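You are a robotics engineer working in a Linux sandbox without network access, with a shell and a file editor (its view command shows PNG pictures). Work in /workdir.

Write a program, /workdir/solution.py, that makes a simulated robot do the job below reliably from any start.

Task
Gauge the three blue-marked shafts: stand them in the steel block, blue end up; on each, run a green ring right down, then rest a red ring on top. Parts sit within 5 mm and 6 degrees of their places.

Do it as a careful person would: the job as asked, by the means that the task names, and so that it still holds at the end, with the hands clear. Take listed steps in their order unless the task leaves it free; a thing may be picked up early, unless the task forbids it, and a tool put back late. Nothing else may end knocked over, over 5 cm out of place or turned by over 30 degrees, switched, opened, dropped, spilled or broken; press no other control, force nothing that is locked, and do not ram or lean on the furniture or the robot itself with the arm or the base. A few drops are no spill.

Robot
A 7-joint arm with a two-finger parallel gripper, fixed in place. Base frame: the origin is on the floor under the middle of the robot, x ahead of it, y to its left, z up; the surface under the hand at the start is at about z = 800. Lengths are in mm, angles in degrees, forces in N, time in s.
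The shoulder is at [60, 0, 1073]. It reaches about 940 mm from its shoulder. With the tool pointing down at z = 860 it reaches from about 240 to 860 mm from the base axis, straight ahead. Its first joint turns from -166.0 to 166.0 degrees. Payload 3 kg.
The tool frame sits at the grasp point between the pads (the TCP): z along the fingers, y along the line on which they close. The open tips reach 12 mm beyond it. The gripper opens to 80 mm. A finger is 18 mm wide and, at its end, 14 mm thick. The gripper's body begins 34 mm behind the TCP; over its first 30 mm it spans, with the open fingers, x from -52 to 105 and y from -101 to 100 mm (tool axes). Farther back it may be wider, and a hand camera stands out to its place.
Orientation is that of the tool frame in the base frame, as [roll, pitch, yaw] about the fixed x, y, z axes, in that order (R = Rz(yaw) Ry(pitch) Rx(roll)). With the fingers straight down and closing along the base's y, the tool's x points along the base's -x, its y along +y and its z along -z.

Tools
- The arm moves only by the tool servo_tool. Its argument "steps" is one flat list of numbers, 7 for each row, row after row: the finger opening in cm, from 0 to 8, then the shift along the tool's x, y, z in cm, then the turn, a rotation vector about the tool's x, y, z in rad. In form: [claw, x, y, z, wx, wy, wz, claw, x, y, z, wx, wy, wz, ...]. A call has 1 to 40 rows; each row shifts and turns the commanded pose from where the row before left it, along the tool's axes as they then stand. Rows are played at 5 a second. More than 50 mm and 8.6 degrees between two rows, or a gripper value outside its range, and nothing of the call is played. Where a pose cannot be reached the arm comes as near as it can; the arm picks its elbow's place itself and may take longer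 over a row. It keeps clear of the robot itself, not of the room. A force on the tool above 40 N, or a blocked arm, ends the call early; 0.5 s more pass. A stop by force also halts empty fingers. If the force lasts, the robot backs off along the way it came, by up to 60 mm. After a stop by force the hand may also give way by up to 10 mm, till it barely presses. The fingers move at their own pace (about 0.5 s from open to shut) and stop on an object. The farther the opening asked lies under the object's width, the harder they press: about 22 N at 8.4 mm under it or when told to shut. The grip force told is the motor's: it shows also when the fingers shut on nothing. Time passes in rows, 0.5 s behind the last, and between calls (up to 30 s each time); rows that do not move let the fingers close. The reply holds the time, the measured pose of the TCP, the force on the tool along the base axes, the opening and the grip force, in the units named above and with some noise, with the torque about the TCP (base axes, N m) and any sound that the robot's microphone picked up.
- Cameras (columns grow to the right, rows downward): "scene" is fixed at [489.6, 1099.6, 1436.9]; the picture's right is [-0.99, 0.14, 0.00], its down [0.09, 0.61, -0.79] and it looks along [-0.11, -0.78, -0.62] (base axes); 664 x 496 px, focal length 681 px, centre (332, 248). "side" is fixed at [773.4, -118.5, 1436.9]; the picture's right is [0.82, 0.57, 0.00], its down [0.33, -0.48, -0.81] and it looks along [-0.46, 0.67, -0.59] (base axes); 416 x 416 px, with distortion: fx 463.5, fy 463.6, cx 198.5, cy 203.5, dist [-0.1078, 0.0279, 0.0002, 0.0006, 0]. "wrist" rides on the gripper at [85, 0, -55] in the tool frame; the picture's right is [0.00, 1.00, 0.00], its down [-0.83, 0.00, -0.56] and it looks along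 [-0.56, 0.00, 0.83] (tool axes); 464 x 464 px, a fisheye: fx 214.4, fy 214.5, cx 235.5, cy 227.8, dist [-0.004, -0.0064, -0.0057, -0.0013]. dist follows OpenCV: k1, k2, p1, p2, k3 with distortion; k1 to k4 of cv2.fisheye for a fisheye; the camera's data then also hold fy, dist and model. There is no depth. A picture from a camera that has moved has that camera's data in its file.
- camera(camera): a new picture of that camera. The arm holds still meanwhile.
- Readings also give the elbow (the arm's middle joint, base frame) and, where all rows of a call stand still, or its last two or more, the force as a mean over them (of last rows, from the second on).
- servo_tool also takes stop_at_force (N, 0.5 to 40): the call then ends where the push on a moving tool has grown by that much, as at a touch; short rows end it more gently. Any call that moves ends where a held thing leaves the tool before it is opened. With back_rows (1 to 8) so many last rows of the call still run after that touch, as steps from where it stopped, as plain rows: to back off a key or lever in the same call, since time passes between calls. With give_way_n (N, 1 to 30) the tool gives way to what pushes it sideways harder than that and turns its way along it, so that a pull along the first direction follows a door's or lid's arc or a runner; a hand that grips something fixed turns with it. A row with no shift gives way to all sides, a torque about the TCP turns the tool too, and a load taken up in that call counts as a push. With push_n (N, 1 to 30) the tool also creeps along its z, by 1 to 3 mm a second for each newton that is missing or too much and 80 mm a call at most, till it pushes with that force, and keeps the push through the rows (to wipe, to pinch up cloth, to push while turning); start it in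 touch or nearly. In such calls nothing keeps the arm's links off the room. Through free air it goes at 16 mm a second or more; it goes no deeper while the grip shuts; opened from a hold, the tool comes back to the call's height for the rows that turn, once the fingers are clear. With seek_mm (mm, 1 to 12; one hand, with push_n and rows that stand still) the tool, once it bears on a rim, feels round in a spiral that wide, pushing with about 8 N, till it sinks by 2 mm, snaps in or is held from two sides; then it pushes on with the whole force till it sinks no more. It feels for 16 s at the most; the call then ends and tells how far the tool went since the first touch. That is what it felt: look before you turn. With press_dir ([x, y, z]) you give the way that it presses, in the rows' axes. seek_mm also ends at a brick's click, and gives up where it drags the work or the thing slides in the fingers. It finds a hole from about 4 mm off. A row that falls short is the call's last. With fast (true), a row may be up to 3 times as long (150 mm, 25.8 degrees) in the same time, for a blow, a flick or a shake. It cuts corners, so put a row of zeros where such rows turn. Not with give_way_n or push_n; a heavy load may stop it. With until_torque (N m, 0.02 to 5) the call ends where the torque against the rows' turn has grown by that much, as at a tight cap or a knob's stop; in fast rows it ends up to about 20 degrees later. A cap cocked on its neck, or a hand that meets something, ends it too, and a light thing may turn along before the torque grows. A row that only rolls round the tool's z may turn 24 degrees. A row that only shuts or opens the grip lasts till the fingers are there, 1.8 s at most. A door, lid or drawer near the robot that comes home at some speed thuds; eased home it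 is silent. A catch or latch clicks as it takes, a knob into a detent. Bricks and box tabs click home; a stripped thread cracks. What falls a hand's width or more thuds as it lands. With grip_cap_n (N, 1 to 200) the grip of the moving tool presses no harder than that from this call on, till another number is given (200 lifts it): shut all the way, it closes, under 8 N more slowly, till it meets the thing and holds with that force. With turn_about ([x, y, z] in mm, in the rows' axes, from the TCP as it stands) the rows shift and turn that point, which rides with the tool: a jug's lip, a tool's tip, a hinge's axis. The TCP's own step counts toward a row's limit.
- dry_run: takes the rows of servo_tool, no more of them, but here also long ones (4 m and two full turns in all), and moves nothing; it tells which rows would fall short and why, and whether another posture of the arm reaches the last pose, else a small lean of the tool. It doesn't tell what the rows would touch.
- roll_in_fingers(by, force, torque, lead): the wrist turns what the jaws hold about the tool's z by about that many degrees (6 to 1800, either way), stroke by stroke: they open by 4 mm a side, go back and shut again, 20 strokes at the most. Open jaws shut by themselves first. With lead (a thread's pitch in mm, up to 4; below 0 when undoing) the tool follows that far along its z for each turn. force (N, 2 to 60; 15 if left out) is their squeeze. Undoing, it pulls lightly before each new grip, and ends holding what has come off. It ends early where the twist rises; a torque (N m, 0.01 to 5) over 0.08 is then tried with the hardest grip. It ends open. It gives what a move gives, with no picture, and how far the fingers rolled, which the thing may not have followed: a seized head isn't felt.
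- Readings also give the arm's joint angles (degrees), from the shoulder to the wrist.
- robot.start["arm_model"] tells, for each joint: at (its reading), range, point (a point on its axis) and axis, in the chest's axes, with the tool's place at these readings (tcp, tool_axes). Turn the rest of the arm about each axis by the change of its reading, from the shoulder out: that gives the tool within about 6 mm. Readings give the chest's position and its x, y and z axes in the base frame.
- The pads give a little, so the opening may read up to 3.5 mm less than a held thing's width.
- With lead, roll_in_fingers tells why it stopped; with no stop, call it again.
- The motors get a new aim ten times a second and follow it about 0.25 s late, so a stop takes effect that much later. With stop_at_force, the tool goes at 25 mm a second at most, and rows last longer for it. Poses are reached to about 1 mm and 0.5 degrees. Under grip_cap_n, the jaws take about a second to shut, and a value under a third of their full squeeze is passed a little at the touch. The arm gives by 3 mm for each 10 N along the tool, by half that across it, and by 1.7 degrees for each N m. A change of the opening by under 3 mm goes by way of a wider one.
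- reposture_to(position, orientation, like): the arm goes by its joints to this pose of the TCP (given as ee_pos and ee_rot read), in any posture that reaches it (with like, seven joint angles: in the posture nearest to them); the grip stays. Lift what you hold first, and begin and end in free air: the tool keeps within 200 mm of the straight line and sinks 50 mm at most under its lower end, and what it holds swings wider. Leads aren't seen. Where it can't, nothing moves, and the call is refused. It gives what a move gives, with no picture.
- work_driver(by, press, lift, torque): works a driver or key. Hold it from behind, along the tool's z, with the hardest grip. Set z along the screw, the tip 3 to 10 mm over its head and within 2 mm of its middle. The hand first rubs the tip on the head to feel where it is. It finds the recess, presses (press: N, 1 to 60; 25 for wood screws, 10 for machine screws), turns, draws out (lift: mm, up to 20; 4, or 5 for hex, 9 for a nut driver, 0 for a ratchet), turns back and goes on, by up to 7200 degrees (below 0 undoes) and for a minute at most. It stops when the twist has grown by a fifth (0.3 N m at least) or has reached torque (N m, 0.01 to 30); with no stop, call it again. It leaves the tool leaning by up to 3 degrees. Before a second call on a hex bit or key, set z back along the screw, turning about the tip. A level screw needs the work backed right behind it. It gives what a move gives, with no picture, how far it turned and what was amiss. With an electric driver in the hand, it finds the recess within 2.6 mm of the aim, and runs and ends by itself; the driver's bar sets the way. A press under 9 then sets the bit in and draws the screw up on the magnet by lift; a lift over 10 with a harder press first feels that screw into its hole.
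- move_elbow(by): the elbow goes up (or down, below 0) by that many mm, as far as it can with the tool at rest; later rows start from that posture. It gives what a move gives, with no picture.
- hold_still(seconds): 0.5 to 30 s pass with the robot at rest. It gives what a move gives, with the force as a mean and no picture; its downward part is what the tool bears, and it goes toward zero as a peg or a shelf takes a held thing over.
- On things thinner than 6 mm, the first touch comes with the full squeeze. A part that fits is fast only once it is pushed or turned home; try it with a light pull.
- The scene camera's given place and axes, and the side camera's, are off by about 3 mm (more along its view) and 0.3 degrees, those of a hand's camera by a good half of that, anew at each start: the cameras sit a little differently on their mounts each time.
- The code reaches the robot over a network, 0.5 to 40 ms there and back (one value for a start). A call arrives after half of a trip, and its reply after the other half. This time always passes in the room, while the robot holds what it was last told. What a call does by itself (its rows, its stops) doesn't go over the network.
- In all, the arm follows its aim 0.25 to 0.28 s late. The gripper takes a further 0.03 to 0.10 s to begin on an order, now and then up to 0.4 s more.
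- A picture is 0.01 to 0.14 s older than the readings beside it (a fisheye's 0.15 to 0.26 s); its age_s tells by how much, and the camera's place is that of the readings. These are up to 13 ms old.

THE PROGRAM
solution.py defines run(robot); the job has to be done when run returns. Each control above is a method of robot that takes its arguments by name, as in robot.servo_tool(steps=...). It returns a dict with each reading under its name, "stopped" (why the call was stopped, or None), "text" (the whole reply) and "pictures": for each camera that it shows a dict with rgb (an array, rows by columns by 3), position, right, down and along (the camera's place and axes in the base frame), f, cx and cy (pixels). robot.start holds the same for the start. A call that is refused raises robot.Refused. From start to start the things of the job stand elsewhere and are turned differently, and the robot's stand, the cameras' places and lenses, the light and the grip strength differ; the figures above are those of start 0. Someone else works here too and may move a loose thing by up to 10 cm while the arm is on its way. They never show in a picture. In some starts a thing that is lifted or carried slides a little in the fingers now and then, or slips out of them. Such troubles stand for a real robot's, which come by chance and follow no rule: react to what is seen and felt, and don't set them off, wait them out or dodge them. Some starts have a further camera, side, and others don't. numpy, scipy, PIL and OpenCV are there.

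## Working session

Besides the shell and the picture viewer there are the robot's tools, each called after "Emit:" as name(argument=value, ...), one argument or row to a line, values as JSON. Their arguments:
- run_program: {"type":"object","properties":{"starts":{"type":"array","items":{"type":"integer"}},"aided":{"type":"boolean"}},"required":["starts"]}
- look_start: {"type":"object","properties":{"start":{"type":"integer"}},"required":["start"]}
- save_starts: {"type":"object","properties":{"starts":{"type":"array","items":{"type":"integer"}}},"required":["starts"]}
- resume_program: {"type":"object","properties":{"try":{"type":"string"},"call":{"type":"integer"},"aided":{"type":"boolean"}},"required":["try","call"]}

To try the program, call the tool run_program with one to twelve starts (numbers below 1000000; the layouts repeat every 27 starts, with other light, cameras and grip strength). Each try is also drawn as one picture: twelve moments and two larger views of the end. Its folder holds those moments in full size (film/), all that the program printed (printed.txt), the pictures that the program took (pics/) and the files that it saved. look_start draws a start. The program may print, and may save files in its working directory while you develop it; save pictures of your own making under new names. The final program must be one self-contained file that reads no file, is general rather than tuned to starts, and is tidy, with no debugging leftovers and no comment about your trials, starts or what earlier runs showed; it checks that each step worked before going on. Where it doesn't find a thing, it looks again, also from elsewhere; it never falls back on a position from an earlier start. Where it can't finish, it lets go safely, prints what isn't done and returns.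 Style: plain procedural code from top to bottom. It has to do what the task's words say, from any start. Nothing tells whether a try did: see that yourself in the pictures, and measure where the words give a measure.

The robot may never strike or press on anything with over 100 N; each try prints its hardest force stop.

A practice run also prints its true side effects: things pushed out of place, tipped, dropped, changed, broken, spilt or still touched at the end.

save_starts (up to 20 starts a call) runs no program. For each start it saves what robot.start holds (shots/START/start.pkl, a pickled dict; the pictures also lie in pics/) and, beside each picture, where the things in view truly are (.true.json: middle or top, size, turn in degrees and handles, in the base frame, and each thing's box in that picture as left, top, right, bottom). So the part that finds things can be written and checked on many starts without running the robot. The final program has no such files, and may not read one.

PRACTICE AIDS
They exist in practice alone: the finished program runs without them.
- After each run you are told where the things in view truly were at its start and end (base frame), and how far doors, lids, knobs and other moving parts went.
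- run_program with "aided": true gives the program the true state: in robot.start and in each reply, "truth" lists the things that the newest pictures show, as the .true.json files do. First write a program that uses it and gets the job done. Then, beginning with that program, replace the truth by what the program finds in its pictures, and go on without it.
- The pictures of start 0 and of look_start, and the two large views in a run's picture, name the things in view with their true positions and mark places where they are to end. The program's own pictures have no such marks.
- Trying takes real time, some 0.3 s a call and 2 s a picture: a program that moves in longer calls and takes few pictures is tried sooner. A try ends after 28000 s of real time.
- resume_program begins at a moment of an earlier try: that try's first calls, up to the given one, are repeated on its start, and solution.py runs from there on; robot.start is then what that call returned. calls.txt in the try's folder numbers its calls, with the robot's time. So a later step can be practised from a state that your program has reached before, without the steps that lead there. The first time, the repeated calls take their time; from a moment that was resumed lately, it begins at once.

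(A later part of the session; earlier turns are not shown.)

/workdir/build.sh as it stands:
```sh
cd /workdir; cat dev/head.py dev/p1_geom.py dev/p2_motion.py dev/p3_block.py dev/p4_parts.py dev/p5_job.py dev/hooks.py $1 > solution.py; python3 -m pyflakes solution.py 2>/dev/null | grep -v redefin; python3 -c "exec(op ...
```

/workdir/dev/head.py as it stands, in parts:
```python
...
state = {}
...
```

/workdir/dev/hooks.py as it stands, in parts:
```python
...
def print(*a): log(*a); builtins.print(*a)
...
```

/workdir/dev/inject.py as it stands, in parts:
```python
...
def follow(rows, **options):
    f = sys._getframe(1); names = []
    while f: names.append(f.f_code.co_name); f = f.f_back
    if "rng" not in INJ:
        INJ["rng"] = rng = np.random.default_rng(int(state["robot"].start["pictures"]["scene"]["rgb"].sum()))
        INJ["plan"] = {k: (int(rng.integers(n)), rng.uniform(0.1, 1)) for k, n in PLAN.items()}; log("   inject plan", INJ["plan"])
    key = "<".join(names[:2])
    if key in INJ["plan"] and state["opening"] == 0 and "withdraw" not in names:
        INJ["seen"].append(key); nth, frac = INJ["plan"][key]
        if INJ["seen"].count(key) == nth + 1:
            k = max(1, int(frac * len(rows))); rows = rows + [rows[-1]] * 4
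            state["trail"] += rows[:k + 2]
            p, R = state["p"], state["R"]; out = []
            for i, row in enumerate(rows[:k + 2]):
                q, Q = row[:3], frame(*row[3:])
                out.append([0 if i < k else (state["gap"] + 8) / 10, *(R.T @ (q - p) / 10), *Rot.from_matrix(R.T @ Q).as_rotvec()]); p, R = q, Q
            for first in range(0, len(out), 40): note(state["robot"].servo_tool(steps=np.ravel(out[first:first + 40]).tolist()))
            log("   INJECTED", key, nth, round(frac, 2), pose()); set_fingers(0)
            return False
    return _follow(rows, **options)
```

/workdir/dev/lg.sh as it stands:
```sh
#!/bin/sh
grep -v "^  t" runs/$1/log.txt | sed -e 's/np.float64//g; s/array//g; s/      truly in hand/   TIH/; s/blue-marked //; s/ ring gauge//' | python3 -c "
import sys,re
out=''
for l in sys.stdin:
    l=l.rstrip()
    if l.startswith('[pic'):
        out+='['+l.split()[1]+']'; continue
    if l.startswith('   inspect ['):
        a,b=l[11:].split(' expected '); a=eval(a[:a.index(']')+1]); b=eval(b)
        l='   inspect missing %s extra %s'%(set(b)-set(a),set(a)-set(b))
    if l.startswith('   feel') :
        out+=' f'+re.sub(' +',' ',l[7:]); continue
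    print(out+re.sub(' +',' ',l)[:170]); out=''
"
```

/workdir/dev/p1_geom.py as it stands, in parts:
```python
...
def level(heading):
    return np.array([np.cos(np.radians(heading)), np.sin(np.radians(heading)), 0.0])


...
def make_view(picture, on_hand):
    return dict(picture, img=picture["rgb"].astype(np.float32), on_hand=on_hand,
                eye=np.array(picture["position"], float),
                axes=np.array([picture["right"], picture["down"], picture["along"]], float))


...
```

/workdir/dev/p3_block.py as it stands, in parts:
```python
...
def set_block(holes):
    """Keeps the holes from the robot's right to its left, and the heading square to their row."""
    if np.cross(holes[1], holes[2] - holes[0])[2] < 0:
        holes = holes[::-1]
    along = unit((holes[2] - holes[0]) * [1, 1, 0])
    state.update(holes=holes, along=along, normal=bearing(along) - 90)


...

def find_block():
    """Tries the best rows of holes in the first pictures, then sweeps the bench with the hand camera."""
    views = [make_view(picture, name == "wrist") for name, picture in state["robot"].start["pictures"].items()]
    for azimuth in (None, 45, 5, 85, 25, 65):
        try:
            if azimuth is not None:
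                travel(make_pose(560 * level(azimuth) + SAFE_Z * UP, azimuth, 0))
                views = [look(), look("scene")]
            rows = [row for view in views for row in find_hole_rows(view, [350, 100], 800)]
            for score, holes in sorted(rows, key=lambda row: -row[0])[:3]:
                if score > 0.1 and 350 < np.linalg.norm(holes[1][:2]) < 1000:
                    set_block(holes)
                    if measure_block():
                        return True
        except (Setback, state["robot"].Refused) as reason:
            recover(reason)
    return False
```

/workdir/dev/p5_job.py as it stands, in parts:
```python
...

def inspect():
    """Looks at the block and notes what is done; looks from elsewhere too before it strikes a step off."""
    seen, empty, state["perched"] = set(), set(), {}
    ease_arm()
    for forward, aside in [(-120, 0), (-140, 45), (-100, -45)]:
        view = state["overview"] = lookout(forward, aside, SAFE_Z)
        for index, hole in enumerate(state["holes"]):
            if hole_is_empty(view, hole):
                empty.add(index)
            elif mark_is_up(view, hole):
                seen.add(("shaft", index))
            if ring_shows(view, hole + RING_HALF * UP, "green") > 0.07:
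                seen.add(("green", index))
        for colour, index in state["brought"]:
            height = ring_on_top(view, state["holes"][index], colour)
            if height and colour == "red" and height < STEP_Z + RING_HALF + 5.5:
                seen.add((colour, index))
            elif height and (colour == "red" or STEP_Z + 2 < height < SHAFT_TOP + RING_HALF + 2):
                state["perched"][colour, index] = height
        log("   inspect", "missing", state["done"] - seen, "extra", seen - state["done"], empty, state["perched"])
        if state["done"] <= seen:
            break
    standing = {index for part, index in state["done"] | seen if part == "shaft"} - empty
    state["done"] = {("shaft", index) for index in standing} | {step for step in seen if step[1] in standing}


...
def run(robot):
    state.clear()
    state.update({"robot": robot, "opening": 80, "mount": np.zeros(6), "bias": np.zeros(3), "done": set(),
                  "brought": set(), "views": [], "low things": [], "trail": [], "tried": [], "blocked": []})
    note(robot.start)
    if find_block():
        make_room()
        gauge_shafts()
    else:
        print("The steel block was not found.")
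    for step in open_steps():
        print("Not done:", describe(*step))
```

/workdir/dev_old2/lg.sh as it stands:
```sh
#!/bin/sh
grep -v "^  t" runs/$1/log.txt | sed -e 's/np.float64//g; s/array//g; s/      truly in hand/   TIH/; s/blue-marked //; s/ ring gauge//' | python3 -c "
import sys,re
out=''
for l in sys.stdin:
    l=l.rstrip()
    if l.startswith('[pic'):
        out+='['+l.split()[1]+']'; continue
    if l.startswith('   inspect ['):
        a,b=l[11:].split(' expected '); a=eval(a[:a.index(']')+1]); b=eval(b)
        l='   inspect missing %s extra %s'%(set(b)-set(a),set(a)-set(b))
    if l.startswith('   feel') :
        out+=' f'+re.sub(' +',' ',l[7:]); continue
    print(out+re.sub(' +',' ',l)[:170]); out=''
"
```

Emit:
run_program(
  starts=[108,1109,2110,3111,4112,5113,6114,7115,8116,9117,10118,11119],
  aided=false,
)

```text
start 108: the program ran to its end; ended at 652 s after 266 calls; force stops 0; side effects: none; picture: runs/035_start108/film.png
truly, at the start (base frame, mm): blue-marked shaft middle [418.0, 423.0, 821.0], turned -44.0 degrees; blue-marked shaft middle [447.0, 450.0, 821.0], turned -44.0 degrees; blue-marked shaft middle [476.0, 478.0, 821.0], turned -44.0 degrees; green ring gauge middle [332.0, 653.0, 805.0], turned -57.0 degrees; green ring gauge middle [284.0, 602.0, 805.0], turned 149.0 degrees; green ring gauge middle [219.0, 552.0, 805.0], turned 151.0 degrees; red ring gauge middle [580.0, 396.0, 805.0], turned -116.0 degrees; red ring gauge middle [392.0, 564.0, 805.0], turned -89.0 degrees; red ring gauge middle [670.0, 440.0, 805.0], turned 130.0 degrees; long shaft rest middle [447.0, 450.0, 811.0], turned -44.0 degrees; gauge block middle [515.0, 543.0, 819.0], turned -45.0 degrees; stiff lot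 tag middle [131.0, 711.0, 834.0], turned -45.0 degrees
truly, at the end (base frame, mm): blue-marked shaft middle [554.0, 504.0, 933.0], turned -18.0 degrees; blue-marked shaft middle [515.0, 544.0, 933.0], turned 93.0 degrees; blue-marked shaft middle [475.0, 583.0, 933.0], turned 44.0 degrees; green ring gauge middle [555.0, 504.0, 843.0], turned -43.0 degrees; green ring gauge middle [515.0, 544.0, 843.0], turned 120.0 degrees; green ring gauge middle [475.0, 583.0, 843.0], turned 85.0 degrees; red ring gauge middle [514.0, 544.0, 1050.0], turned -70.0 degrees; red ring gauge middle [554.0, 504.0, 1050.0], turned -10.0 degrees; red ring gauge middle [476.0, 583.0, 1050.0], turned 109.0 degrees; long shaft rest middle [447.0, 450.0, 811.0], turned -44.0 degrees; gauge block middle [515.0, 543.0, 819.0], turned -45.0 degrees; reject crate middle [572.0, 729.0, 837.0], turned -45.0 degrees; idle roller middle [765.0, 468.0, 850.0], turned to 0.0 degrees (shut 0.0, open 360.0); power key of the roller stand middle [744.0, 447.0, 821.0], slid to -0.0 (shut 0.0, open 2.0); notched comb middle [284.0, 741.0, 811.0], turned -45.0 degrees; driven roller middle [784.0, 487.0, 850.0], turned to 0.0 degrees (shut 0.0, open 360.0)
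truly, parts that move: idle roller turns from 0 (shut) to 360 (open) degrees: 0 at the start, 0 to 0 on the way, 0 at the end; power key of the roller stand slides from 0 (shut) to 2 (open) mm: -0 at the start, -0 to -0 on the way, -0 at the end; right bench drawer slides from 0 (shut) to 340 (open) mm: 0 at the start, 0 to 0 on the way, 0 at the end; driven roller turns from 0 (shut) to 360 (open) degrees: 0 at the start, 0 to 0 on the way, 0 at the end; digital scale tare button slides from 0 (shut) to 2 (open) mm: -0 at the start, -0 to -0 on the way, -0 at the end

start 1109: the program ran to its end; ended at 561 s after 234 calls; force stops 0; side effects: none; picture: runs/035_start1109/film.png
truly, at the start (base frame, mm): blue-marked shaft middle [376.0, 444.0, 821.0], turned -41.0 degrees; blue-marked shaft middle [404.0, 473.0, 821.0], turned -41.0 degrees; blue-marked shaft middle [432.0, 502.0, 821.0], turned -41.0 degrees; green ring gauge middle [326.0, 682.0, 805.0], turned -108.0 degrees; green ring gauge middle [298.0, 593.0, 805.0], turned -133.0 degrees; green ring gauge middle [399.0, 632.0, 805.0], turned -65.0 degrees; red ring gauge middle [611.0, 334.0, 805.0], turned -84.0 degrees; red ring gauge middle [645.0, 384.0, 805.0], turned 115.0 degrees; red ring gauge middle [639.0, 263.0, 805.0], turned -123.0 degrees; long shaft rest middle [404.0, 473.0, 811.0], turned -41.0 degrees
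truly, at the end (base frame, mm): blue-marked shaft middle [554.0, 503.0, 933.0], turned -115.0 degrees; blue-marked shaft middle [515.0, 543.0, 933.0], turned -159.0 degrees; blue-marked shaft middle [475.0, 582.0, 933.0], turned -63.0 degrees; green ring gauge middle [475.0, 582.0, 843.0], turned -155.0 degrees; green ring gauge middle [515.0, 543.0, 843.0], turned -150.0 degrees; green ring gauge middle [555.0, 503.0, 843.0], turned 5.0 degrees; red ring gauge middle [555.0, 504.0, 1050.0], turned -48.0 degrees; red ring gauge middle [515.0, 542.0, 1050.0], turned 129.0 degrees; red ring gauge middle [475.0, 582.0, 1051.0], turned -120.0 degrees; long shaft rest middle [403.0, 472.0, 811.0], turned -41.0 degrees; gauge block middle [515.0, 543.0, 819.0], turned -45.0 degrees; reject crate middle [573.0, 728.0, 837.0], turned -45.0 degrees; idle roller middle [765.0, 468.0, 850.0], turned to 0.0 degrees (shut 0.0, open 360.0); power key of the roller stand middle [744.0, 447.0, 821.0], slid to -0.0 (shut 0.0, open 2.0); notched comb middle [284.0, 741.0, 811.0], turned -45.0 degrees; driven roller middle [784.0, 487.0, 850.0], turned to 0.0 degrees (shut 0.0, open 360.0)
truly, parts that move: idle roller turns from 0 (shut) to 360 (open) degrees: 0 at the start, 0 to 0 on the way, 0 at the end; power key of the roller stand slides from 0 (shut) to 2 (open) mm: -0 at the start, -0 to -0 on the way, -0 at the end; right bench drawer slides from 0 (shut) to 340 (open) mm: 0 at the start, 0 to 0 on the way, 0 at the end; driven roller turns from 0 (shut) to 360 (open) degrees: 0 at the start, 0 to 0 on the way, 0 at the end; digital scale tare button slides from 0 (shut) to 2 (open) mm: -0 at the start, -0 to -0 on the way, -0 at the end

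start 2110: the program ran to its end; ended at 543 s after 237 calls; force stops 0; side effects: none; picture: runs/035_start2110/film.png
truly, at the start (base frame, mm): blue-marked shaft middle [359.0, 390.0, 821.0], turned -45.0 degrees; blue-marked shaft middle [389.0, 417.0, 821.0], turned -45.0 degrees; blue-marked shaft middle [419.0, 444.0, 821.0], turned -45.0 degrees; green ring gauge middle [266.0, 605.0, 805.0], turned -64.0 degrees; green ring gauge middle [242.0, 527.0, 805.0], turned 47.0 degrees; green ring gauge middle [365.0, 664.0, 805.0], turned 9.0 degrees; red ring gauge middle [213.0, 480.0, 805.0], turned 177.0 degrees; red ring gauge middle [499.0, 270.0, 805.0], turned -103.0 degrees; red ring gauge middle [603.0, 375.0, 805.0], turned -70.0 degrees; long shaft rest middle [389.0, 417.0, 811.0], turned -45.0 degrees; gauge block middle [479.0, 508.0, 819.0], turned -45.0 degrees
truly, at the end (base frame, mm): blue-marked shaft middle [519.0, 468.0, 933.0], turned -178.0 degrees; blue-marked shaft middle [479.0, 508.0, 933.0], turned -149.0 degrees; blue-marked shaft middle [440.0, 547.0, 933.0], turned 98.0 degrees; green ring gauge middle [479.0, 508.0, 843.0], turned -90.0 degrees; green ring gauge middle [440.0, 548.0, 843.0], turned -5.0 degrees; green ring gauge middle [519.0, 468.0, 843.0], turned 26.0 degrees; red ring gauge middle [440.0, 547.0, 1051.0], turned 136.0 degrees; red ring gauge middle [519.0, 468.0, 1051.0], turned -71.0 degrees; red ring gauge middle [479.0, 508.0, 1051.0], turned -57.0 degrees; long shaft rest middle [389.0, 417.0, 811.0], turned -45.0 degrees; gauge block middle [479.0, 508.0, 819.0], turned -45.0 degrees; reject crate middle [537.0, 693.0, 837.0], turned -45.0 degrees; idle roller middle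 [729.0, 432.0, 850.0], turned to 0.0 degrees (shut 0.0, open 360.0); power key of the roller stand middle [709.0, 412.0, 821.0], slid to -0.0 (shut 0.0, open 2.0); notched comb middle [249.0, 706.0, 811.0], turned -45.0 degrees; driven roller middle [748.0, 451.0, 850.0], turned to 0.0 degrees (shut 0.0, open 360.0)
truly, parts that move: idle roller turns from 0 (shut) to 360 (open) degrees: 0 at the start, 0 to 0 on the way, 0 at the end; power key of the roller stand slides from 0 (shut) to 2 (open) mm: -0 at the start, -0 to -0 on the way, -0 at the end; driven roller turns from 0 (shut) to 360 (open) degrees: 0 at the start, 0 to 0 on the way, 0 at the end; right bench drawer slides from 0 (shut) to 340 (open) mm: 0 at the start, 0 to 0 on the way, 0 at the end

start 3111: the program ran to its end; ended at 604 s after 255 calls; force stops 0; side effects: none; picture: runs/035_start3111/film.png
truly, at the start (base frame, mm): blue-marked shaft middle [465.0, 355.0, 821.0], turned -45.0 degrees; blue-marked shaft middle [495.0, 382.0, 821.0], turned -45.0 degrees; blue-marked shaft middle [525.0, 409.0, 821.0], turned -45.0 degrees; green ring gauge middle [321.0, 575.0, 805.0], turned 66.0 degrees; green ring gauge middle [338.0, 466.0, 805.0], turned -33.0 degrees; green ring gauge middle [491.0, 615.0, 805.0], turned -89.0 degrees; red ring gauge middle [731.0, 367.0, 805.0], turned 140.0 degrees; red ring gauge middle [707.0, 280.0, 805.0], turned -76.0 degrees; red ring gauge middle [628.0, 203.0, 805.0], turned -162.0 degrees; long shaft rest middle [495.0, 382.0, 811.0], turned -45.0 degrees; gauge block middle [585.0, 473.0, 819.0], turned -45.0 degrees
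truly, at the end (base frame, mm): blue-marked shaft middle [625.0, 433.0, 933.0], turned -90.0 degrees; blue-marked shaft middle [585.0, 473.0, 933.0], turned 58.0 degrees; blue-marked shaft middle [546.0, 512.0, 933.0], turned 46.0 degrees; green ring gauge middle [546.0, 512.0, 843.0], turned 46.0 degrees; green ring gauge middle [585.0, 473.0, 843.0], turned -33.0 degrees; green ring gauge middle [625.0, 433.0, 843.0], turned -25.0 degrees; red ring gauge middle [546.0, 512.0, 1051.0], turned 158.0 degrees; red ring gauge middle [625.0, 433.0, 1051.0], turned -33.0 degrees; red ring gauge middle [585.0, 473.0, 1050.0], turned -135.0 degrees; long shaft rest middle [494.0, 381.0, 811.0], turned -45.0 degrees; gauge block middle [585.0, 473.0, 819.0], turned -45.0 degrees; reject crate middle [643.0, 658.0, 837.0], turned -45.0 degrees; idle roller middle [835.0, 397.0, 850.0], turned to 0.0 degrees (shut 0.0, open 360.0); power key of the roller stand middle [814.0, 377.0, 821.0], slid to -0.0 (shut 0.0, open 2.0); notched comb middle [355.0, 670.0, 811.0], turned -45.0 degrees; driven roller middle [854.0, 416.0, 850.0], turned to 0.0 degrees (shut 0.0, open 360.0)
truly, parts that move: idle roller turns from 0 (shut) to 360 (open) degrees: 0 at the start, 0 to 0 on the way, 0 at the end; power key of the roller stand slides from 0 (shut) to 2 (open) mm: -0 at the start, -0 to -0 on the way, -0 at the end; right bench drawer slides from 0 (shut) to 340 (open) mm: 0 at the start, 0 to 0 on the way, 0 at the end; driven roller turns from 0 (shut) to 360 (open) degrees: 0 at the start, 0 to 0 on the way, 0 at the end; digital scale tare button slides from 0 (shut) to 2 (open) mm: -0 at the start, -0 to -0 on the way, -0 at the end

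start 4112: the program ran to its end; ended at 610 s after 246 calls; force stops 0; side effects: none; picture: runs/035_start4112/film.png
truly, at the start (base frame, mm): blue-marked shaft middle [473.0, 326.0, 821.0], turned -46.0 degrees; blue-marked shaft middle [503.0, 353.0, 821.0], turned -46.0 degrees; blue-marked shaft middle [533.0, 379.0, 821.0], turned -46.0 degrees; green ring gauge middle [416.0, 561.0, 805.0], turned -8.0 degrees; green ring gauge middle [481.0, 590.0, 805.0], turned 47.0 degrees; green ring gauge middle [460.0, 524.0, 805.0], turned -47.0 degrees; red ring gauge middle [723.0, 192.0, 805.0], turned 10.0 degrees; red ring gauge middle [642.0, 259.0, 805.0], turned -33.0 degrees; red ring gauge middle [732.0, 398.0, 805.0], turned 160.0 degrees; top tool cabinet drawer middle [395.0, -395.0, 841.0], slid to 0.0 (shut 0.0, open 375.0)
truly, at the end (base frame, mm): blue-marked shaft middle [625.0, 433.0, 933.0], turned -118.0 degrees; blue-marked shaft middle [585.0, 473.0, 933.0], turned -114.0 degrees; blue-marked shaft middle [546.0, 512.0, 933.0], turned -49.0 degrees; green ring gauge middle [546.0, 512.0, 843.0], turned -60.0 degrees; green ring gauge middle [585.0, 472.0, 843.0], turned 79.0 degrees; green ring gauge middle [625.0, 433.0, 843.0], turned 35.0 degrees; red ring gauge middle [546.0, 512.0, 1051.0], turned 21.0 degrees; red ring gauge middle [625.0, 433.0, 1050.0], turned 9.0 degrees; red ring gauge middle [585.0, 473.0, 1050.0], turned 166.0 degrees; long shaft rest middle [503.0, 353.0, 811.0], turned -46.0 degrees; gauge block middle [585.0, 473.0, 819.0], turned -45.0 degrees; reject crate middle [643.0, 658.0, 837.0], turned -45.0 degrees; idle roller middle [835.0, 397.0, 850.0], turned to 0.0 degrees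 (shut 0.0, open 360.0); power key of the roller stand middle [814.0, 377.0, 821.0], slid to -0.0 (shut 0.0, open 2.0); notched comb middle [355.0, 670.0, 811.0], turned -45.0 degrees; driven roller middle [854.0, 416.0, 850.0], turned to 0.0 degrees (shut 0.0, open 360.0)
truly, parts that move: top tool cabinet drawer slides from 0 (shut) to 375 (open) mm: 0 at the start, 0 to 0 on the way, 0 at the end; idle roller turns from 0 (shut) to 360 (open) degrees: 0 at the start, 0 to 0 on the way, 0 at the end; power key of the roller stand slides from 0 (shut) to 2 (open) mm: -0 at the start, -0 to -0 on the way, -0 at the end; right bench drawer slides from 0 (shut) to 340 (open) mm: 0 at the start, 0 to 0 on the way, 0 at the end; driven roller turns from 0 (shut) to 360 (open) degrees: 0 at the start, 0 to 0 on the way, 0 at the end
Setback: something is in the way of the hand

start 5113: the program ran to its end; ended at 617 s after 259 calls; force stops 0; side effects: none; picture: runs/035_start5113/film.png
truly, at the start (base frame, mm): blue-marked shaft middle [505.0, 384.0, 821.0], turned -38.0 degrees; blue-marked shaft middle [531.0, 415.0, 821.0], turned -38.0 degrees; blue-marked shaft middle [557.0, 445.0, 821.0], turned -38.0 degrees; green ring gauge middle [452.0, 698.0, 805.0], turned 77.0 degrees; green ring gauge middle [489.0, 622.0, 805.0], turned 45.0 degrees; green ring gauge middle [521.0, 583.0, 805.0], turned 58.0 degrees; red ring gauge middle [709.0, 256.0, 805.0], turned 62.0 degrees; red ring gauge middle [754.0, 344.0, 805.0], turned 58.0 degrees; red ring gauge middle [821.0, 281.0, 805.0], turned 3.0 degrees; long shaft rest middle [531.0, 415.0, 811.0], turned -38.0 degrees; gauge block middle [621.0, 508.0, 819.0], turned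 -45.0 degrees
truly, at the end (base frame, mm): blue-marked shaft middle [660.0, 468.0, 933.0], turned -64.0 degrees; blue-marked shaft middle [621.0, 508.0, 933.0], turned 164.0 degrees; blue-marked shaft middle [581.0, 547.0, 933.0], turned -166.0 degrees; green ring gauge middle [581.0, 547.0, 843.0], turned 1.0 degrees; green ring gauge middle [621.0, 508.0, 843.0], turned 0.0 degrees; green ring gauge middle [660.0, 468.0, 843.0], turned 125.0 degrees; red ring gauge middle [660.0, 468.0, 1050.0], turned 107.0 degrees; red ring gauge middle [582.0, 547.0, 1050.0], turned 59.0 degrees; red ring gauge middle [621.0, 508.0, 1050.0], turned 34.0 degrees; long shaft rest middle [531.0, 415.0, 811.0], turned -38.0 degrees; gauge block middle [621.0, 508.0, 819.0], turned -45.0 degrees; reject crate middle [679.0, 693.0, 837.0], turned -45.0 degrees; idle roller middle [871.0, 432.0, 850.0], turned to 0.0 degrees (shut 0.0, open 360.0); power key of the roller stand middle [850.0, 412.0, 821.0], slid to -0.0 (shut 0.0, open 2.0); notched comb middle [390.0, 706.0, 811.0], turned -45.0 degrees; driven roller middle [890.0, 451.0, 850.0], turned to 0.0 degrees (shut 0.0, open 360.0)
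truly, parts that move: idle roller turns from 0 (shut) to 360 (open) degrees: 0 at the start, 0 to 0 on the way, 0 at the end; power key of the roller stand slides from 0 (shut) to 2 (open) mm: -0 at the start, -0 to -0 on the way, -0 at the end; right bench drawer slides from 0 (shut) to 340 (open) mm: 0 at the start, 0 to 0 on the way, 0 at the end; driven roller turns from 0 (shut) to 360 (open) degrees: 0 at the start, 0 to 0 on the way, 0 at the end

start 6114: the program ran to its end; ended at 562 s after 235 calls; force stops 0; side effects: none; picture: runs/035_start6114/film.png
truly, at the start (base frame, mm): blue-marked shaft middle [349.0, 517.0, 821.0], turned -46.0 degrees; blue-marked shaft middle [379.0, 544.0, 821.0], turned -46.0 degrees; blue-marked shaft middle [409.0, 570.0, 821.0], turned -46.0 degrees; green ring gauge middle [426.0, 753.0, 805.0], turned 2.0 degrees; green ring gauge middle [311.0, 706.0, 805.0], turned 61.0 degrees; green ring gauge middle [340.0, 798.0, 805.0], turned -119.0 degrees; red ring gauge middle [585.0, 317.0, 805.0], turned 141.0 degrees; red ring gauge middle [621.0, 534.0, 805.0], turned -46.0 degrees; red ring gauge middle [496.0, 415.0, 805.0], turned 2.0 degrees
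truly, at the end (base frame, mm): blue-marked shaft middle [554.0, 574.0, 933.0], turned -134.0 degrees; blue-marked shaft middle [515.0, 614.0, 933.0], turned -47.0 degrees; blue-marked shaft middle [475.0, 653.0, 933.0], turned -142.0 degrees; green ring gauge middle [475.0, 653.0, 843.0], turned -35.0 degrees; green ring gauge middle [554.0, 574.0, 843.0], turned 64.0 degrees; green ring gauge middle [515.0, 614.0, 843.0], turned -150.0 degrees; red ring gauge middle [475.0, 654.0, 1050.0], turned 132.0 degrees; red ring gauge middle [555.0, 574.0, 1050.0], turned -68.0 degrees; red ring gauge middle [515.0, 614.0, 1050.0], turned 4.0 degrees; long shaft rest middle [380.0, 544.0, 811.0], turned -46.0 degrees; gauge block middle [515.0, 614.0, 819.0], turned -45.0 degrees; reject crate middle [573.0, 799.0, 837.0], turned -45.0 degrees; idle roller middle [765.0, 538.0, 850.0], turned to 0.0 degrees (shut 0.0, open 360.0); power key of the roller stand middle [744.0, 518.0, 821.0], slid to -0.0 (shut 0.0, open 2.0); notched comb middle [284.0, 812.0, 811.0], turned -45.0 degrees; driven roller middle [784.0, 558.0, 850.0], turned to 0.0 degrees (shut 0.0, open 360.0)
truly, parts that move: power key of the roller stand slides from 0 (shut) to 2 (open) mm: -0 at the start, -0 to -0 on the way, -0 at the end; idle roller turns from 0 (shut) to 360 (open) degrees: 0 at the start, 0 to 0 on the way, 0 at the end; right bench drawer slides from 0 (shut) to 340 (open) mm: 0 at the start, 0 to 0 on the way, 0 at the end; driven roller turns from 0 (shut) to 360 (open) degrees: 0 at the start, 0 to 0 on the way, 0 at the end

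start 7115: the program ran to its end; ended at 611 s after 255 calls; force stops 0; side effects: none; picture: runs/035_start7115/film.png
truly, at the start (base frame, mm): blue-marked shaft middle [465.0, 426.0, 821.0], turned -45.0 degrees; blue-marked shaft middle [495.0, 453.0, 821.0], turned -45.0 degrees; blue-marked shaft middle [525.0, 479.0, 821.0], turned -45.0 degrees; green ring gauge middle [676.0, 435.0, 805.0], turned -65.0 degrees; green ring gauge middle [415.0, 666.0, 805.0], turned -33.0 degrees; green ring gauge middle [497.0, 691.0, 805.0], turned -52.0 degrees; red ring gauge middle [719.0, 377.0, 805.0], turned -35.0 degrees; red ring gauge middle [685.0, 273.0, 805.0], turned -27.0 degrees; red ring gauge middle [639.0, 362.0, 805.0], turned 129.0 degrees
truly, at the end (base frame, mm): blue-marked shaft middle [625.0, 503.0, 933.0], turned 142.0 degrees; blue-marked shaft middle [585.0, 543.0, 933.0], turned -132.0 degrees; blue-marked shaft middle [546.0, 583.0, 933.0], turned 145.0 degrees; green ring gauge middle [625.0, 503.0, 843.0], turned -55.0 degrees; green ring gauge middle [585.0, 543.0, 843.0], turned -50.0 degrees; green ring gauge middle [546.0, 583.0, 843.0], turned -94.0 degrees; red ring gauge middle [585.0, 543.0, 1050.0], turned -18.0 degrees; red ring gauge middle [546.0, 583.0, 1051.0], turned -22.0 degrees; red ring gauge middle [625.0, 503.0, 1051.0], turned 163.0 degrees; long shaft rest middle [496.0, 453.0, 811.0], turned -45.0 degrees; gauge block middle [585.0, 543.0, 819.0], turned -45.0 degrees; reject crate middle [643.0, 728.0, 837.0], turned -45.0 degrees; idle roller middle [835.0, 468.0, 850.0], turned to 0.0 degrees (shut 0.0, open 360.0); power key of the roller stand middle [815.0, 447.0, 821.0],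 slid to -0.0 (shut 0.0, open 2.0); notched comb middle [355.0, 741.0, 811.0], turned -45.0 degrees; driven roller middle [855.0, 487.0, 850.0], turned to 0.0 degrees (shut 0.0, open 360.0)
truly, parts that move: idle roller turns from 0 (shut) to 360 (open) degrees: 0 at the start, 0 to 0 on the way, 0 at the end; power key of the roller stand slides from 0 (shut) to 2 (open) mm: -0 at the start, -0 to -0 on the way, -0 at the end; right bench drawer slides from 0 (shut) to 340 (open) mm: 0 at the start, 0 to 0 on the way, 0 at the end; driven roller turns from 0 (shut) to 360 (open) degrees: 0 at the start, 0 to 0 on the way, 0 at the end; digital scale tare button slides from 0 (shut) to 2 (open) mm: -0 at the start, -0 to -0 on the way, -0 at the end

start 8116: the program ran to its end; ended at 541 s after 234 calls; force stops 0; side effects: none; picture: runs/035_start8116/film.png
truly, at the start (base frame, mm): blue-marked shaft middle [500.0, 391.0, 821.0], turned -45.0 degrees; blue-marked shaft middle [530.0, 417.0, 821.0], turned -45.0 degrees; blue-marked shaft middle [560.0, 444.0, 821.0], turned -45.0 degrees; green ring gauge middle [427.0, 661.0, 805.0], turned -176.0 degrees; green ring gauge middle [433.0, 574.0, 805.0], turned -155.0 degrees; green ring gauge middle [328.0, 583.0, 805.0], turned -97.0 degrees; red ring gauge middle [651.0, 235.0, 805.0], turned -136.0 degrees; red ring gauge middle [822.0, 348.0, 805.0], turned -61.0 degrees; red ring gauge middle [755.0, 338.0, 805.0], turned -53.0 degrees
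truly, at the end (base frame, mm): blue-marked shaft middle [660.0, 468.0, 933.0], turned -105.0 degrees; blue-marked shaft middle [620.0, 508.0, 933.0], turned 135.0 degrees; blue-marked shaft middle [581.0, 548.0, 933.0], turned 65.0 degrees; green ring gauge middle [620.0, 508.0, 843.0], turned 150.0 degrees; green ring gauge middle [660.0, 468.0, 843.0], turned -114.0 degrees; green ring gauge middle [581.0, 548.0, 843.0], turned -155.0 degrees; red ring gauge middle [620.0, 509.0, 1050.0], turned -112.0 degrees; red ring gauge middle [660.0, 469.0, 1050.0], turned -24.0 degrees; red ring gauge middle [581.0, 548.0, 1051.0], turned -66.0 degrees; long shaft rest middle [531.0, 418.0, 811.0], turned -45.0 degrees; gauge block middle [621.0, 508.0, 819.0], turned -45.0 degrees; reject crate middle [679.0, 693.0, 837.0], turned -45.0 degrees; idle roller middle [871.0, 433.0, 850.0], turned to 0.0 degrees (shut 0.0, open 360.0); power key of the roller stand middle [850.0, 412.0, 821.0], slid to -0.0 (shut 0.0, open 2.0); notched comb middle [390.0, 706.0, 811.0], turned -45.0 degrees; driven roller middle [890.0, 452.0, 850.0], turned to 0.0 degrees (shut 0.0, open 360.0)
truly, parts that move: idle roller turns from 0 (shut) to 360 (open) degrees: 0 at the start, 0 to 0 on the way, 0 at the end; power key of the roller stand slides from 0 (shut) to 2 (open) mm: -0 at the start, -0 to -0 on the way, -0 at the end; right bench drawer slides from 0 (shut) to 340 (open) mm: 0 at the start, 0 to 0 on the way, 0 at the end; driven roller turns from 0 (shut) to 360 (open) degrees: 0 at the start, 0 to 0 on the way, 0 at the end

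start 9117: the program ran to its end; ended at 589 s after 244 calls; force stops 0; side effects: none; picture: runs/035_start9117/film.png
truly, at the start (base frame, mm): blue-marked shaft middle [336.0, 447.0, 821.0], turned -45.0 degrees; blue-marked shaft middle [366.0, 474.0, 821.0], turned -45.0 degrees; blue-marked shaft middle [395.0, 501.0, 821.0], turned -45.0 degrees; green ring gauge middle [370.0, 698.0, 805.0], turned -156.0 degrees; green ring gauge middle [434.0, 652.0, 805.0], turned 88.0 degrees; green ring gauge middle [225.0, 581.0, 805.0], turned 71.0 degrees; red ring gauge middle [513.0, 387.0, 805.0], turned 155.0 degrees; red ring gauge middle [547.0, 279.0, 805.0], turned -63.0 degrees; red ring gauge middle [687.0, 403.0, 805.0], turned 149.0 degrees; long shaft rest middle [366.0, 474.0, 811.0], turned -45.0 degrees; gauge block middle [515.0, 543.0, 819.0], turned -45.0 degrees; notched comb middle [284.0, 741.0, 811.0], turned -45.0 degrees; stiff lot tag middle [131.0, 711.0, 834.0], turned -45.0 degrees; tag stand middle [131.0, 711.0, 810.0], turned -45.0 degrees; notched comb middle [250.0, 768.0, 811.0], turned -45.0 degrees
truly, at the end (base frame, mm): blue-marked shaft middle [554.0, 504.0, 933.0], turned 89.0 degrees; blue-marked shaft middle [515.0, 543.0, 933.0], turned -78.0 degrees; blue-marked shaft middle [475.0, 583.0, 933.0], turned 78.0 degrees; green ring gauge middle [554.0, 504.0, 843.0], turned -145.0 degrees; green ring gauge middle [515.0, 543.0, 843.0], turned 120.0 degrees; green ring gauge middle [475.0, 583.0, 843.0], turned 30.0 degrees; red ring gauge middle [554.0, 504.0, 1050.0], turned -179.0 degrees; red ring gauge middle [475.0, 582.0, 1050.0], turned -65.0 degrees; red ring gauge middle [515.0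, 544.0, 1050.0], turned 164.0 degrees; long shaft rest middle [365.0, 473.0, 811.0], turned -45.0 degrees; gauge block middle [515.0, 543.0, 819.0], turned -45.0 degrees; reject crate middle [573.0, 728.0, 837.0], turned -45.0 degrees; idle roller middle [765.0, 468.0, 850.0], turned to 0.0 degrees (shut 0.0, open 360.0); power key of the roller stand middle [744.0, 447.0, 821.0], slid to -0.0 (shut 0.0, open 2.0); notched comb middle [284.0, 741.0, 811.0], turned -45.0 degrees; driven roller middle [784.0, 487.0, 850.0], turned to 0.0 degrees (shut 0.0, open 360.0)
truly, parts that move: idle roller turns from 0 (shut) to 360 (open) degrees: 0 at the start, 0 to 0 on the way, 0 at the end; power key of the roller stand slides from 0 (shut) to 2 (open) mm: -0 at the start, -0 to -0 on the way, -0 at the end; driven roller turns from 0 (shut) to 360 (open) degrees: 0 at the start, 0 to 0 on the way, 0 at the end; right bench drawer slides from 0 (shut) to 340 (open) mm: 0 at the start, 0 to 0 on the way, 0 at the end

start 10118: the program ran to its end; ended at 604 s after 258 calls; force stops 0; side effects: none; picture: runs/035_start10118/film.png
truly, at the start (base frame, mm): blue-marked shaft middle [490.0, 402.0, 821.0], turned -36.0 degrees; blue-marked shaft middle [515.0, 434.0, 821.0], turned -36.0 degrees; blue-marked shaft middle [540.0, 465.0, 821.0], turned -36.0 degrees; green ring gauge middle [531.0, 640.0, 805.0], turned -59.0 degrees; green ring gauge middle [374.0, 555.0, 805.0], turned 166.0 degrees; green ring gauge middle [435.0, 693.0, 805.0], turned 47.0 degrees; red ring gauge middle [811.0, 310.0, 805.0], turned 62.0 degrees; red ring gauge middle [715.0, 368.0, 805.0], turned 53.0 degrees; red ring gauge middle [682.0, 223.0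, 805.0], turned 65.0 degrees; long shaft rest middle [515.0, 434.0, 811.0], turned -36.0 degrees; gauge block middle [621.0, 508.0, 819.0], turned -45.0 degrees
truly, at the end (base frame, mm): blue-marked shaft middle [660.0, 468.0, 933.0], turned 87.0 degrees; blue-marked shaft middle [621.0, 508.0, 933.0], turned 175.0 degrees; blue-marked shaft middle [581.0, 547.0, 933.0], turned 14.0 degrees; green ring gauge middle [660.0, 468.0, 843.0], turned 66.0 degrees; green ring gauge middle [621.0, 508.0, 843.0], turned 150.0 degrees; green ring gauge middle [582.0, 547.0, 843.0], turned -35.0 degrees; red ring gauge middle [621.0, 507.0, 1050.0], turned 90.0 degrees; red ring gauge middle [660.0, 469.0, 1051.0], turned 82.0 degrees; red ring gauge middle [581.0, 547.0, 1050.0], turned 72.0 degrees; long shaft rest middle [516.0, 435.0, 811.0], turned -36.0 degrees; gauge block middle [621.0, 508.0, 819.0], turned -45.0 degrees; reject crate middle [679.0, 693.0, 837.0], turned -45.0 degrees; idle roller middle [871.0, 432.0, 850.0], turned to 0.0 degrees (shut 0.0, open 360.0); power key of the roller stand middle [850.0, 412.0, 821.0], slid to -0.0 (shut 0.0, open 2.0); notched comb middle [390.0, 706.0, 811.0], turned -45.0 degrees; driven roller middle [890.0, 451.0, 850.0], turned to 0.0 degrees (shut 0.0, open 360.0)
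truly, parts that move: idle roller turns from 0 (shut) to 360 (open) degrees: 0 at the start, 0 to 0 on the way, 0 at the end; power key of the roller stand slides from 0 (shut) to 2 (open) mm: -0 at the start, -0 to -0 on the way, -0 at the end; driven roller turns from 0 (shut) to 360 (open) degrees: 0 at the start, 0 to 0 on the way, 0 at the end; digital scale tare button slides from 0 (shut) to 2 (open) mm: -0 at the start, -0 to -0 on the way, -0 at the end; right bench drawer slides from 0 (shut) to 340 (open) mm: 0 at the start, 0 to 0 on the way, 0 at the end

start 11119: the program ran to its end; ended at 542 s after 237 calls; force stops 0; side effects: none; picture: runs/035_start11119/film.png
truly, at the start (base frame, mm): blue-marked shaft middle [359.0, 543.0, 821.0], turned -52.0 degrees; blue-marked shaft middle [392.0, 566.0, 821.0], turned -52.0 degrees; blue-marked shaft middle [424.0, 589.0, 821.0], turned -52.0 degrees; green ring gauge middle [213.0, 664.0, 805.0], turned -24.0 degrees; green ring gauge middle [287.0, 726.0, 805.0], turned 175.0 degrees; green ring gauge middle [355.0, 807.0, 805.0], turned 74.0 degrees; red ring gauge middle [523.0, 447.0, 805.0], turned 22.0 degrees; red ring gauge middle [608.0, 489.0, 805.0], turned 83.0 degrees; red ring gauge middle [538.0, 366.0, 805.0], turned -1.0 degrees; long shaft rest middle [392.0, 566.0, 811.0], turned -52.0 degrees; gauge block middle [515.0, 614.0, 819.0], turned -45.0 degrees; stiff lot tag middle [131.0, 781.0, 834.0], turned -45.0 degrees
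truly, at the end (base frame, mm): blue-marked shaft middle [555.0, 574.0, 933.0], turned 51.0 degrees; blue-marked shaft middle [515.0, 614.0, 933.0], turned 93.0 degrees; blue-marked shaft middle [475.0, 653.0, 933.0], turned 134.0 degrees; green ring gauge middle [475.0, 654.0, 843.0], turned -95.0 degrees; green ring gauge middle [515.0, 614.0, 843.0], turned 150.0 degrees; green ring gauge middle [555.0, 575.0, 843.0], turned 64.0 degrees; red ring gauge middle [555.0, 575.0, 1050.0], turned 46.0 degrees; red ring gauge middle [515.0, 614.0, 1050.0], turned 90.0 degrees; red ring gauge middle [474.0, 654.0, 1050.0], turned -10.0 degrees; long shaft rest middle [393.0, 567.0, 811.0], turned -52.0 degrees; gauge block middle [515.0, 614.0, 819.0], turned -45.0 degrees; reject crate middle [573.0, 799.0, 837.0], turned -45.0 degrees; idle roller middle [765.0, 538.0, 850.0], turned to 0.0 degrees (shut 0.0, open 360.0); power key of the roller stand middle [744.0, 518.0, 821.0], slid to -0.0 (shut 0.0, open 2.0); notched comb middle [284.0, 812.0, 811.0], turned -45.0 degrees; driven roller middle [784.0, 558.0, 850.0], turned to 0.0 degrees (shut 0.0, open 360.0)
truly, parts that move: power key of the roller stand slides from 0 (shut) to 2 (open) mm: -0 at the start, -0 to -0 on the way, -0 at the end; idle roller turns from 0 (shut) to 360 (open) degrees: 0 at the start, 0 to 0 on the way, 0 at the end; right bench drawer slides from 0 (shut) to 340 (open) mm: 0 at the start, 0 to 0 on the way, 0 at the end; driven roller turns from 0 (shut) to 360 (open) degrees: 0 at the start, 0 to 0 on the way, 0 at the end
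```

```bash
cd /workdir; N=6 python3 dev/odd.py '035*' | cut -c1-220; sh dev/lg.sh 035_start4112 | grep -B8 -A8 Setback | cut -c1-260
```

```text
035_start10118 s2:2 s1:1 s0:1 g0:2 g1:1 g2:1 r0:1 r1:4 r2:1 | ease 1 aside 2 costs [0, 1, 0, 0, 33, 0, 0, 0] let [33, 35, 29]
035_start108 s2:1 s1:1 s0T:4 g0:1 g1:1 g2:4 r0:1 r1:1 r2:1 | ease 2 aside 2 costs [0, 3, 0, 0, 0, 0, 0, 0] let [35, 35, 34]
035_start1109 s2:1 s1:1 s0:1 g0:2 g1:1 g2:1 r0:1 r1:1 r2:1 | ease 1 aside 1 costs [0, 0, 0, 0, 0, 0, 0] let [34, 33, 34]
035_start11119 s2:1 s1:2 s0:2 g0:1 g1:2 g2:2 r0:1 r1:1 r2:1 | ease 1 aside 1 costs [0, 36, 0, 0, 0, 0, 0] let [28, 34, 35]
035_start2110 s2:1 s1:1 s0:1 g0:1 g1:1 g2:3 r0:1 r1:1 r2:1 | ease 2 aside 1 costs [0, 0, 0, 0, 0, 0, 0] let [32, 34, 35]
035_start3111 s2:1 s1:1 s0:2 g0:1 g1:1 g2:2 r0:1 r1:1 r2:1 | ease 1 aside 2 costs [0, 3, 0, 0, 0, 0, 0, 0] let [33, 35, 34]
      t142 c49 shift<lower_to<set_aside<make_room [385.1 605. 818.4 82.5 18. ] gap 30.1 [51, 39, 10, 107, 2, 16, -26] stopped in row 7: the force on the tool changed by as much a 
035_start4112 s2:1 s1:2 s0:2 g0:1 g1:3 g2:1 r0:1 r1:1 r2:1 | ease 0 aside 1 costs [20, 1, 0, 0, 0, 0, 0, 0] let [35, 33, 36]
      t74 c21 follow<lower_to<take<take_ring [728. 396.1 832.8 23.8 21.9] gap 42.1 [34, 49, -4, 86, 0, 21, 8] stopped in row 17: the force on the tool changed by as much 
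     Setback: something is in the way of the hand
        inspect missing set() extra set() set() {('green', 0): np.float64(1062.9864483788308)}
035_start5113 s2:1 s1:2 s0:1 g0:4 g1:2 g2:1 r0:2 r1:1 r2:1 | ease 1 aside 2 costs [0, 0, 1, 0, 23, 0, 0, 0] let [31, 32, 32]
035_start6114 s2:1 s1:1 s0:1 g0:2 g1:4 g2:1 r0:1 r1:1 r2:1 | ease 0 aside 1 costs [10, 0, 23, 0, 40, 0, 0] let [35, 32, 34]
035_start7115 s2:1 s1:2 s0:1 g0:1 g1:1 g2:2 r0:1 r1:1 r2:1 | ease 1 aside 2 costs [0, 15, 0, 0, 0, 0, 0, 0] let [32, 34, 33]
035_start8116 s2:1 s1:1 s0:3 g0:1 g1:1 g2:2 r0:1 r1:1 r2:1 | ease 0 aside 1 costs [0, 0, 0, 0, 4, 0, 0] let [33, 34, 33]
035_start9117 s2:2 s1T:4 s0:2 g0:2 g1:3 g2:1 r0:1 r1:1 r2:1 | ease 0 aside 1 costs [8, 0, 0, 0, 0, 0, 0] let [35, 31, 36]
[0][1][2][3][4][5][6] near [415.03 559.51 805. ] (([415.03, 559.51, 813.5 , 13.43, 0. ]), (0.32)) (([415.03, 559.51, 813.5 , 83.43, 0. ]), (0.24))
 near [460.03 522.51 805. ] (([458.87, 523.53, 814.76, -41.36, 9. ]), (1.1647124351056202)) (([460.03, 522.51, 813.5 , 108.64, 0. ]), (0.48))
 near [640.03 259.51 805. ] (([640.03, 259.51, 813.5 , -42.93, 0. ]), (0.52)) (([640.03, 259.51, 813.5 , -42.93, 0. ]), (0.52))
 near [480.03 588.51 805. ] (([476.37, 587.81, 816.28, 10.8 , 27. ]), (1.4000000000000001)) (([480.03, 588.51, 813.5 , 50.8 , 0. ]), (0.0))
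 near [729.03 396.51 805. ] (([729.92, 392.82, 816.5 , -76.46, -36. ]), (93.98010536308955)) (([725.7 , 395.06, 816. , 23.54, 22. ]), (28.46159737564742))
[7][8] ring [731.46 398.12 809. ] 0.07708893434607365
 ring grasp [727.93 396.55 816. 23.56 22. ] 20.86190300628746
[9]Setback: something is in the way of the hand
[10] near [728.03 396.51 805. ] (([728.92, 392.82, 816.5 , -76.43, -36. ]), (92.00285020196621)) (([724.5 , 395.33, 816.28, 198.57, -27. ]), (23.542071529617324))
[11][12] ring [730.52 397.83 810.59] 0.08277957056464319
 ring grasp [729.12 396.3 815.32 43.57 14. ] 1.892094592320682
[13][14] set aside [718.71 271.4 815.32 25.7 14. ] [(0.6000000000000001), (0.56), (0.56)] [[721.026959944717, 272.51138199390664, 805.0], [657.026959944717, 156.51138199390664, 8
[15][16] inspect missing set() extra set() {0, 1, 2} {}
== step shaft 2
[17][18] shaft [464.86 450.34 820.89] 0.0673008887632754 [134.24 0.3 ] 0.6336279
[19][20][21] f [ 0.7 -0.28 826.48] depth [ 0.52 -0.47 -30.92]
```

```bash
cd /workdir; python3 - <<'E'
p='dev/p3_block.py'; s=open(p).read()
s=s.replace('''def find_block():
    """Tries the best rows of holes in the first pictures, then sweeps the bench with the hand camera."""
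    views = [make_view(picture, name == "wrist") for name, picture in state["robot"].start["pictures"].items()]
''','''def find_block(views):
    """Tries the best rows of holes in these views, then sweeps the bench with the hand camera."""
''')
open(p,'w').write(s)
p='dev/p5_job.py'; s=open(p).read()
s=s.replace('''        if state["done"] <= seen:
            break
    standing = {index for part, index in state["done"] | seen if part == "shaft"} - empty
    state["done"] = {("shaft", index) for index in standing} | {step for step in seen if step[1] in standing}
''','''        if state["done"] <= seen and (seen or len(empty) == 3):
            break
    standing = {index for part, index in state["done"] | seen if part == "shaft"} - empty
    state["done"] = {("shaft", index) for index in standing} | {step for step in seen if step[1] in standing}
    return bool(standing) or len(empty) == 3
''')
s=s.replace('''"""Looks at the block and notes what is done; looks from elsewhere too before it strikes a step off."""''',
'''"""Notes what is done and tells whether the block is in its place; in doubt it looks from elsewhere too."""''')
s=s.replace('''            inspect()
            steps =''','''            if not inspect() and not find_block([state["overview"]]):
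                return print("The steel block is no longer found.")
            steps =''')
s=s.replace('''    if find_block():
''','''    if find_block([make_view(picture, name == "wrist") for name, picture in robot.start["pictures"].items()]):
''')
open(p,'w').write(s)
E
cat > /tmp/plan.py <<'E'
PLAN = {"glide<stand_shaft": 3}
_make_room = make_room
def make_room():
    _make_room(); set_block(state["holes"] + 45 * level(state["normal"] + 150))
E
cat /tmp/plan.py dev/inject.py | sed 's/rng.uniform(0.1, 1)/rng.uniform(0.08, 0.7)/' > /tmp/inj.py; sh build.sh /tmp/inj.py
```

```text
(no output)
```

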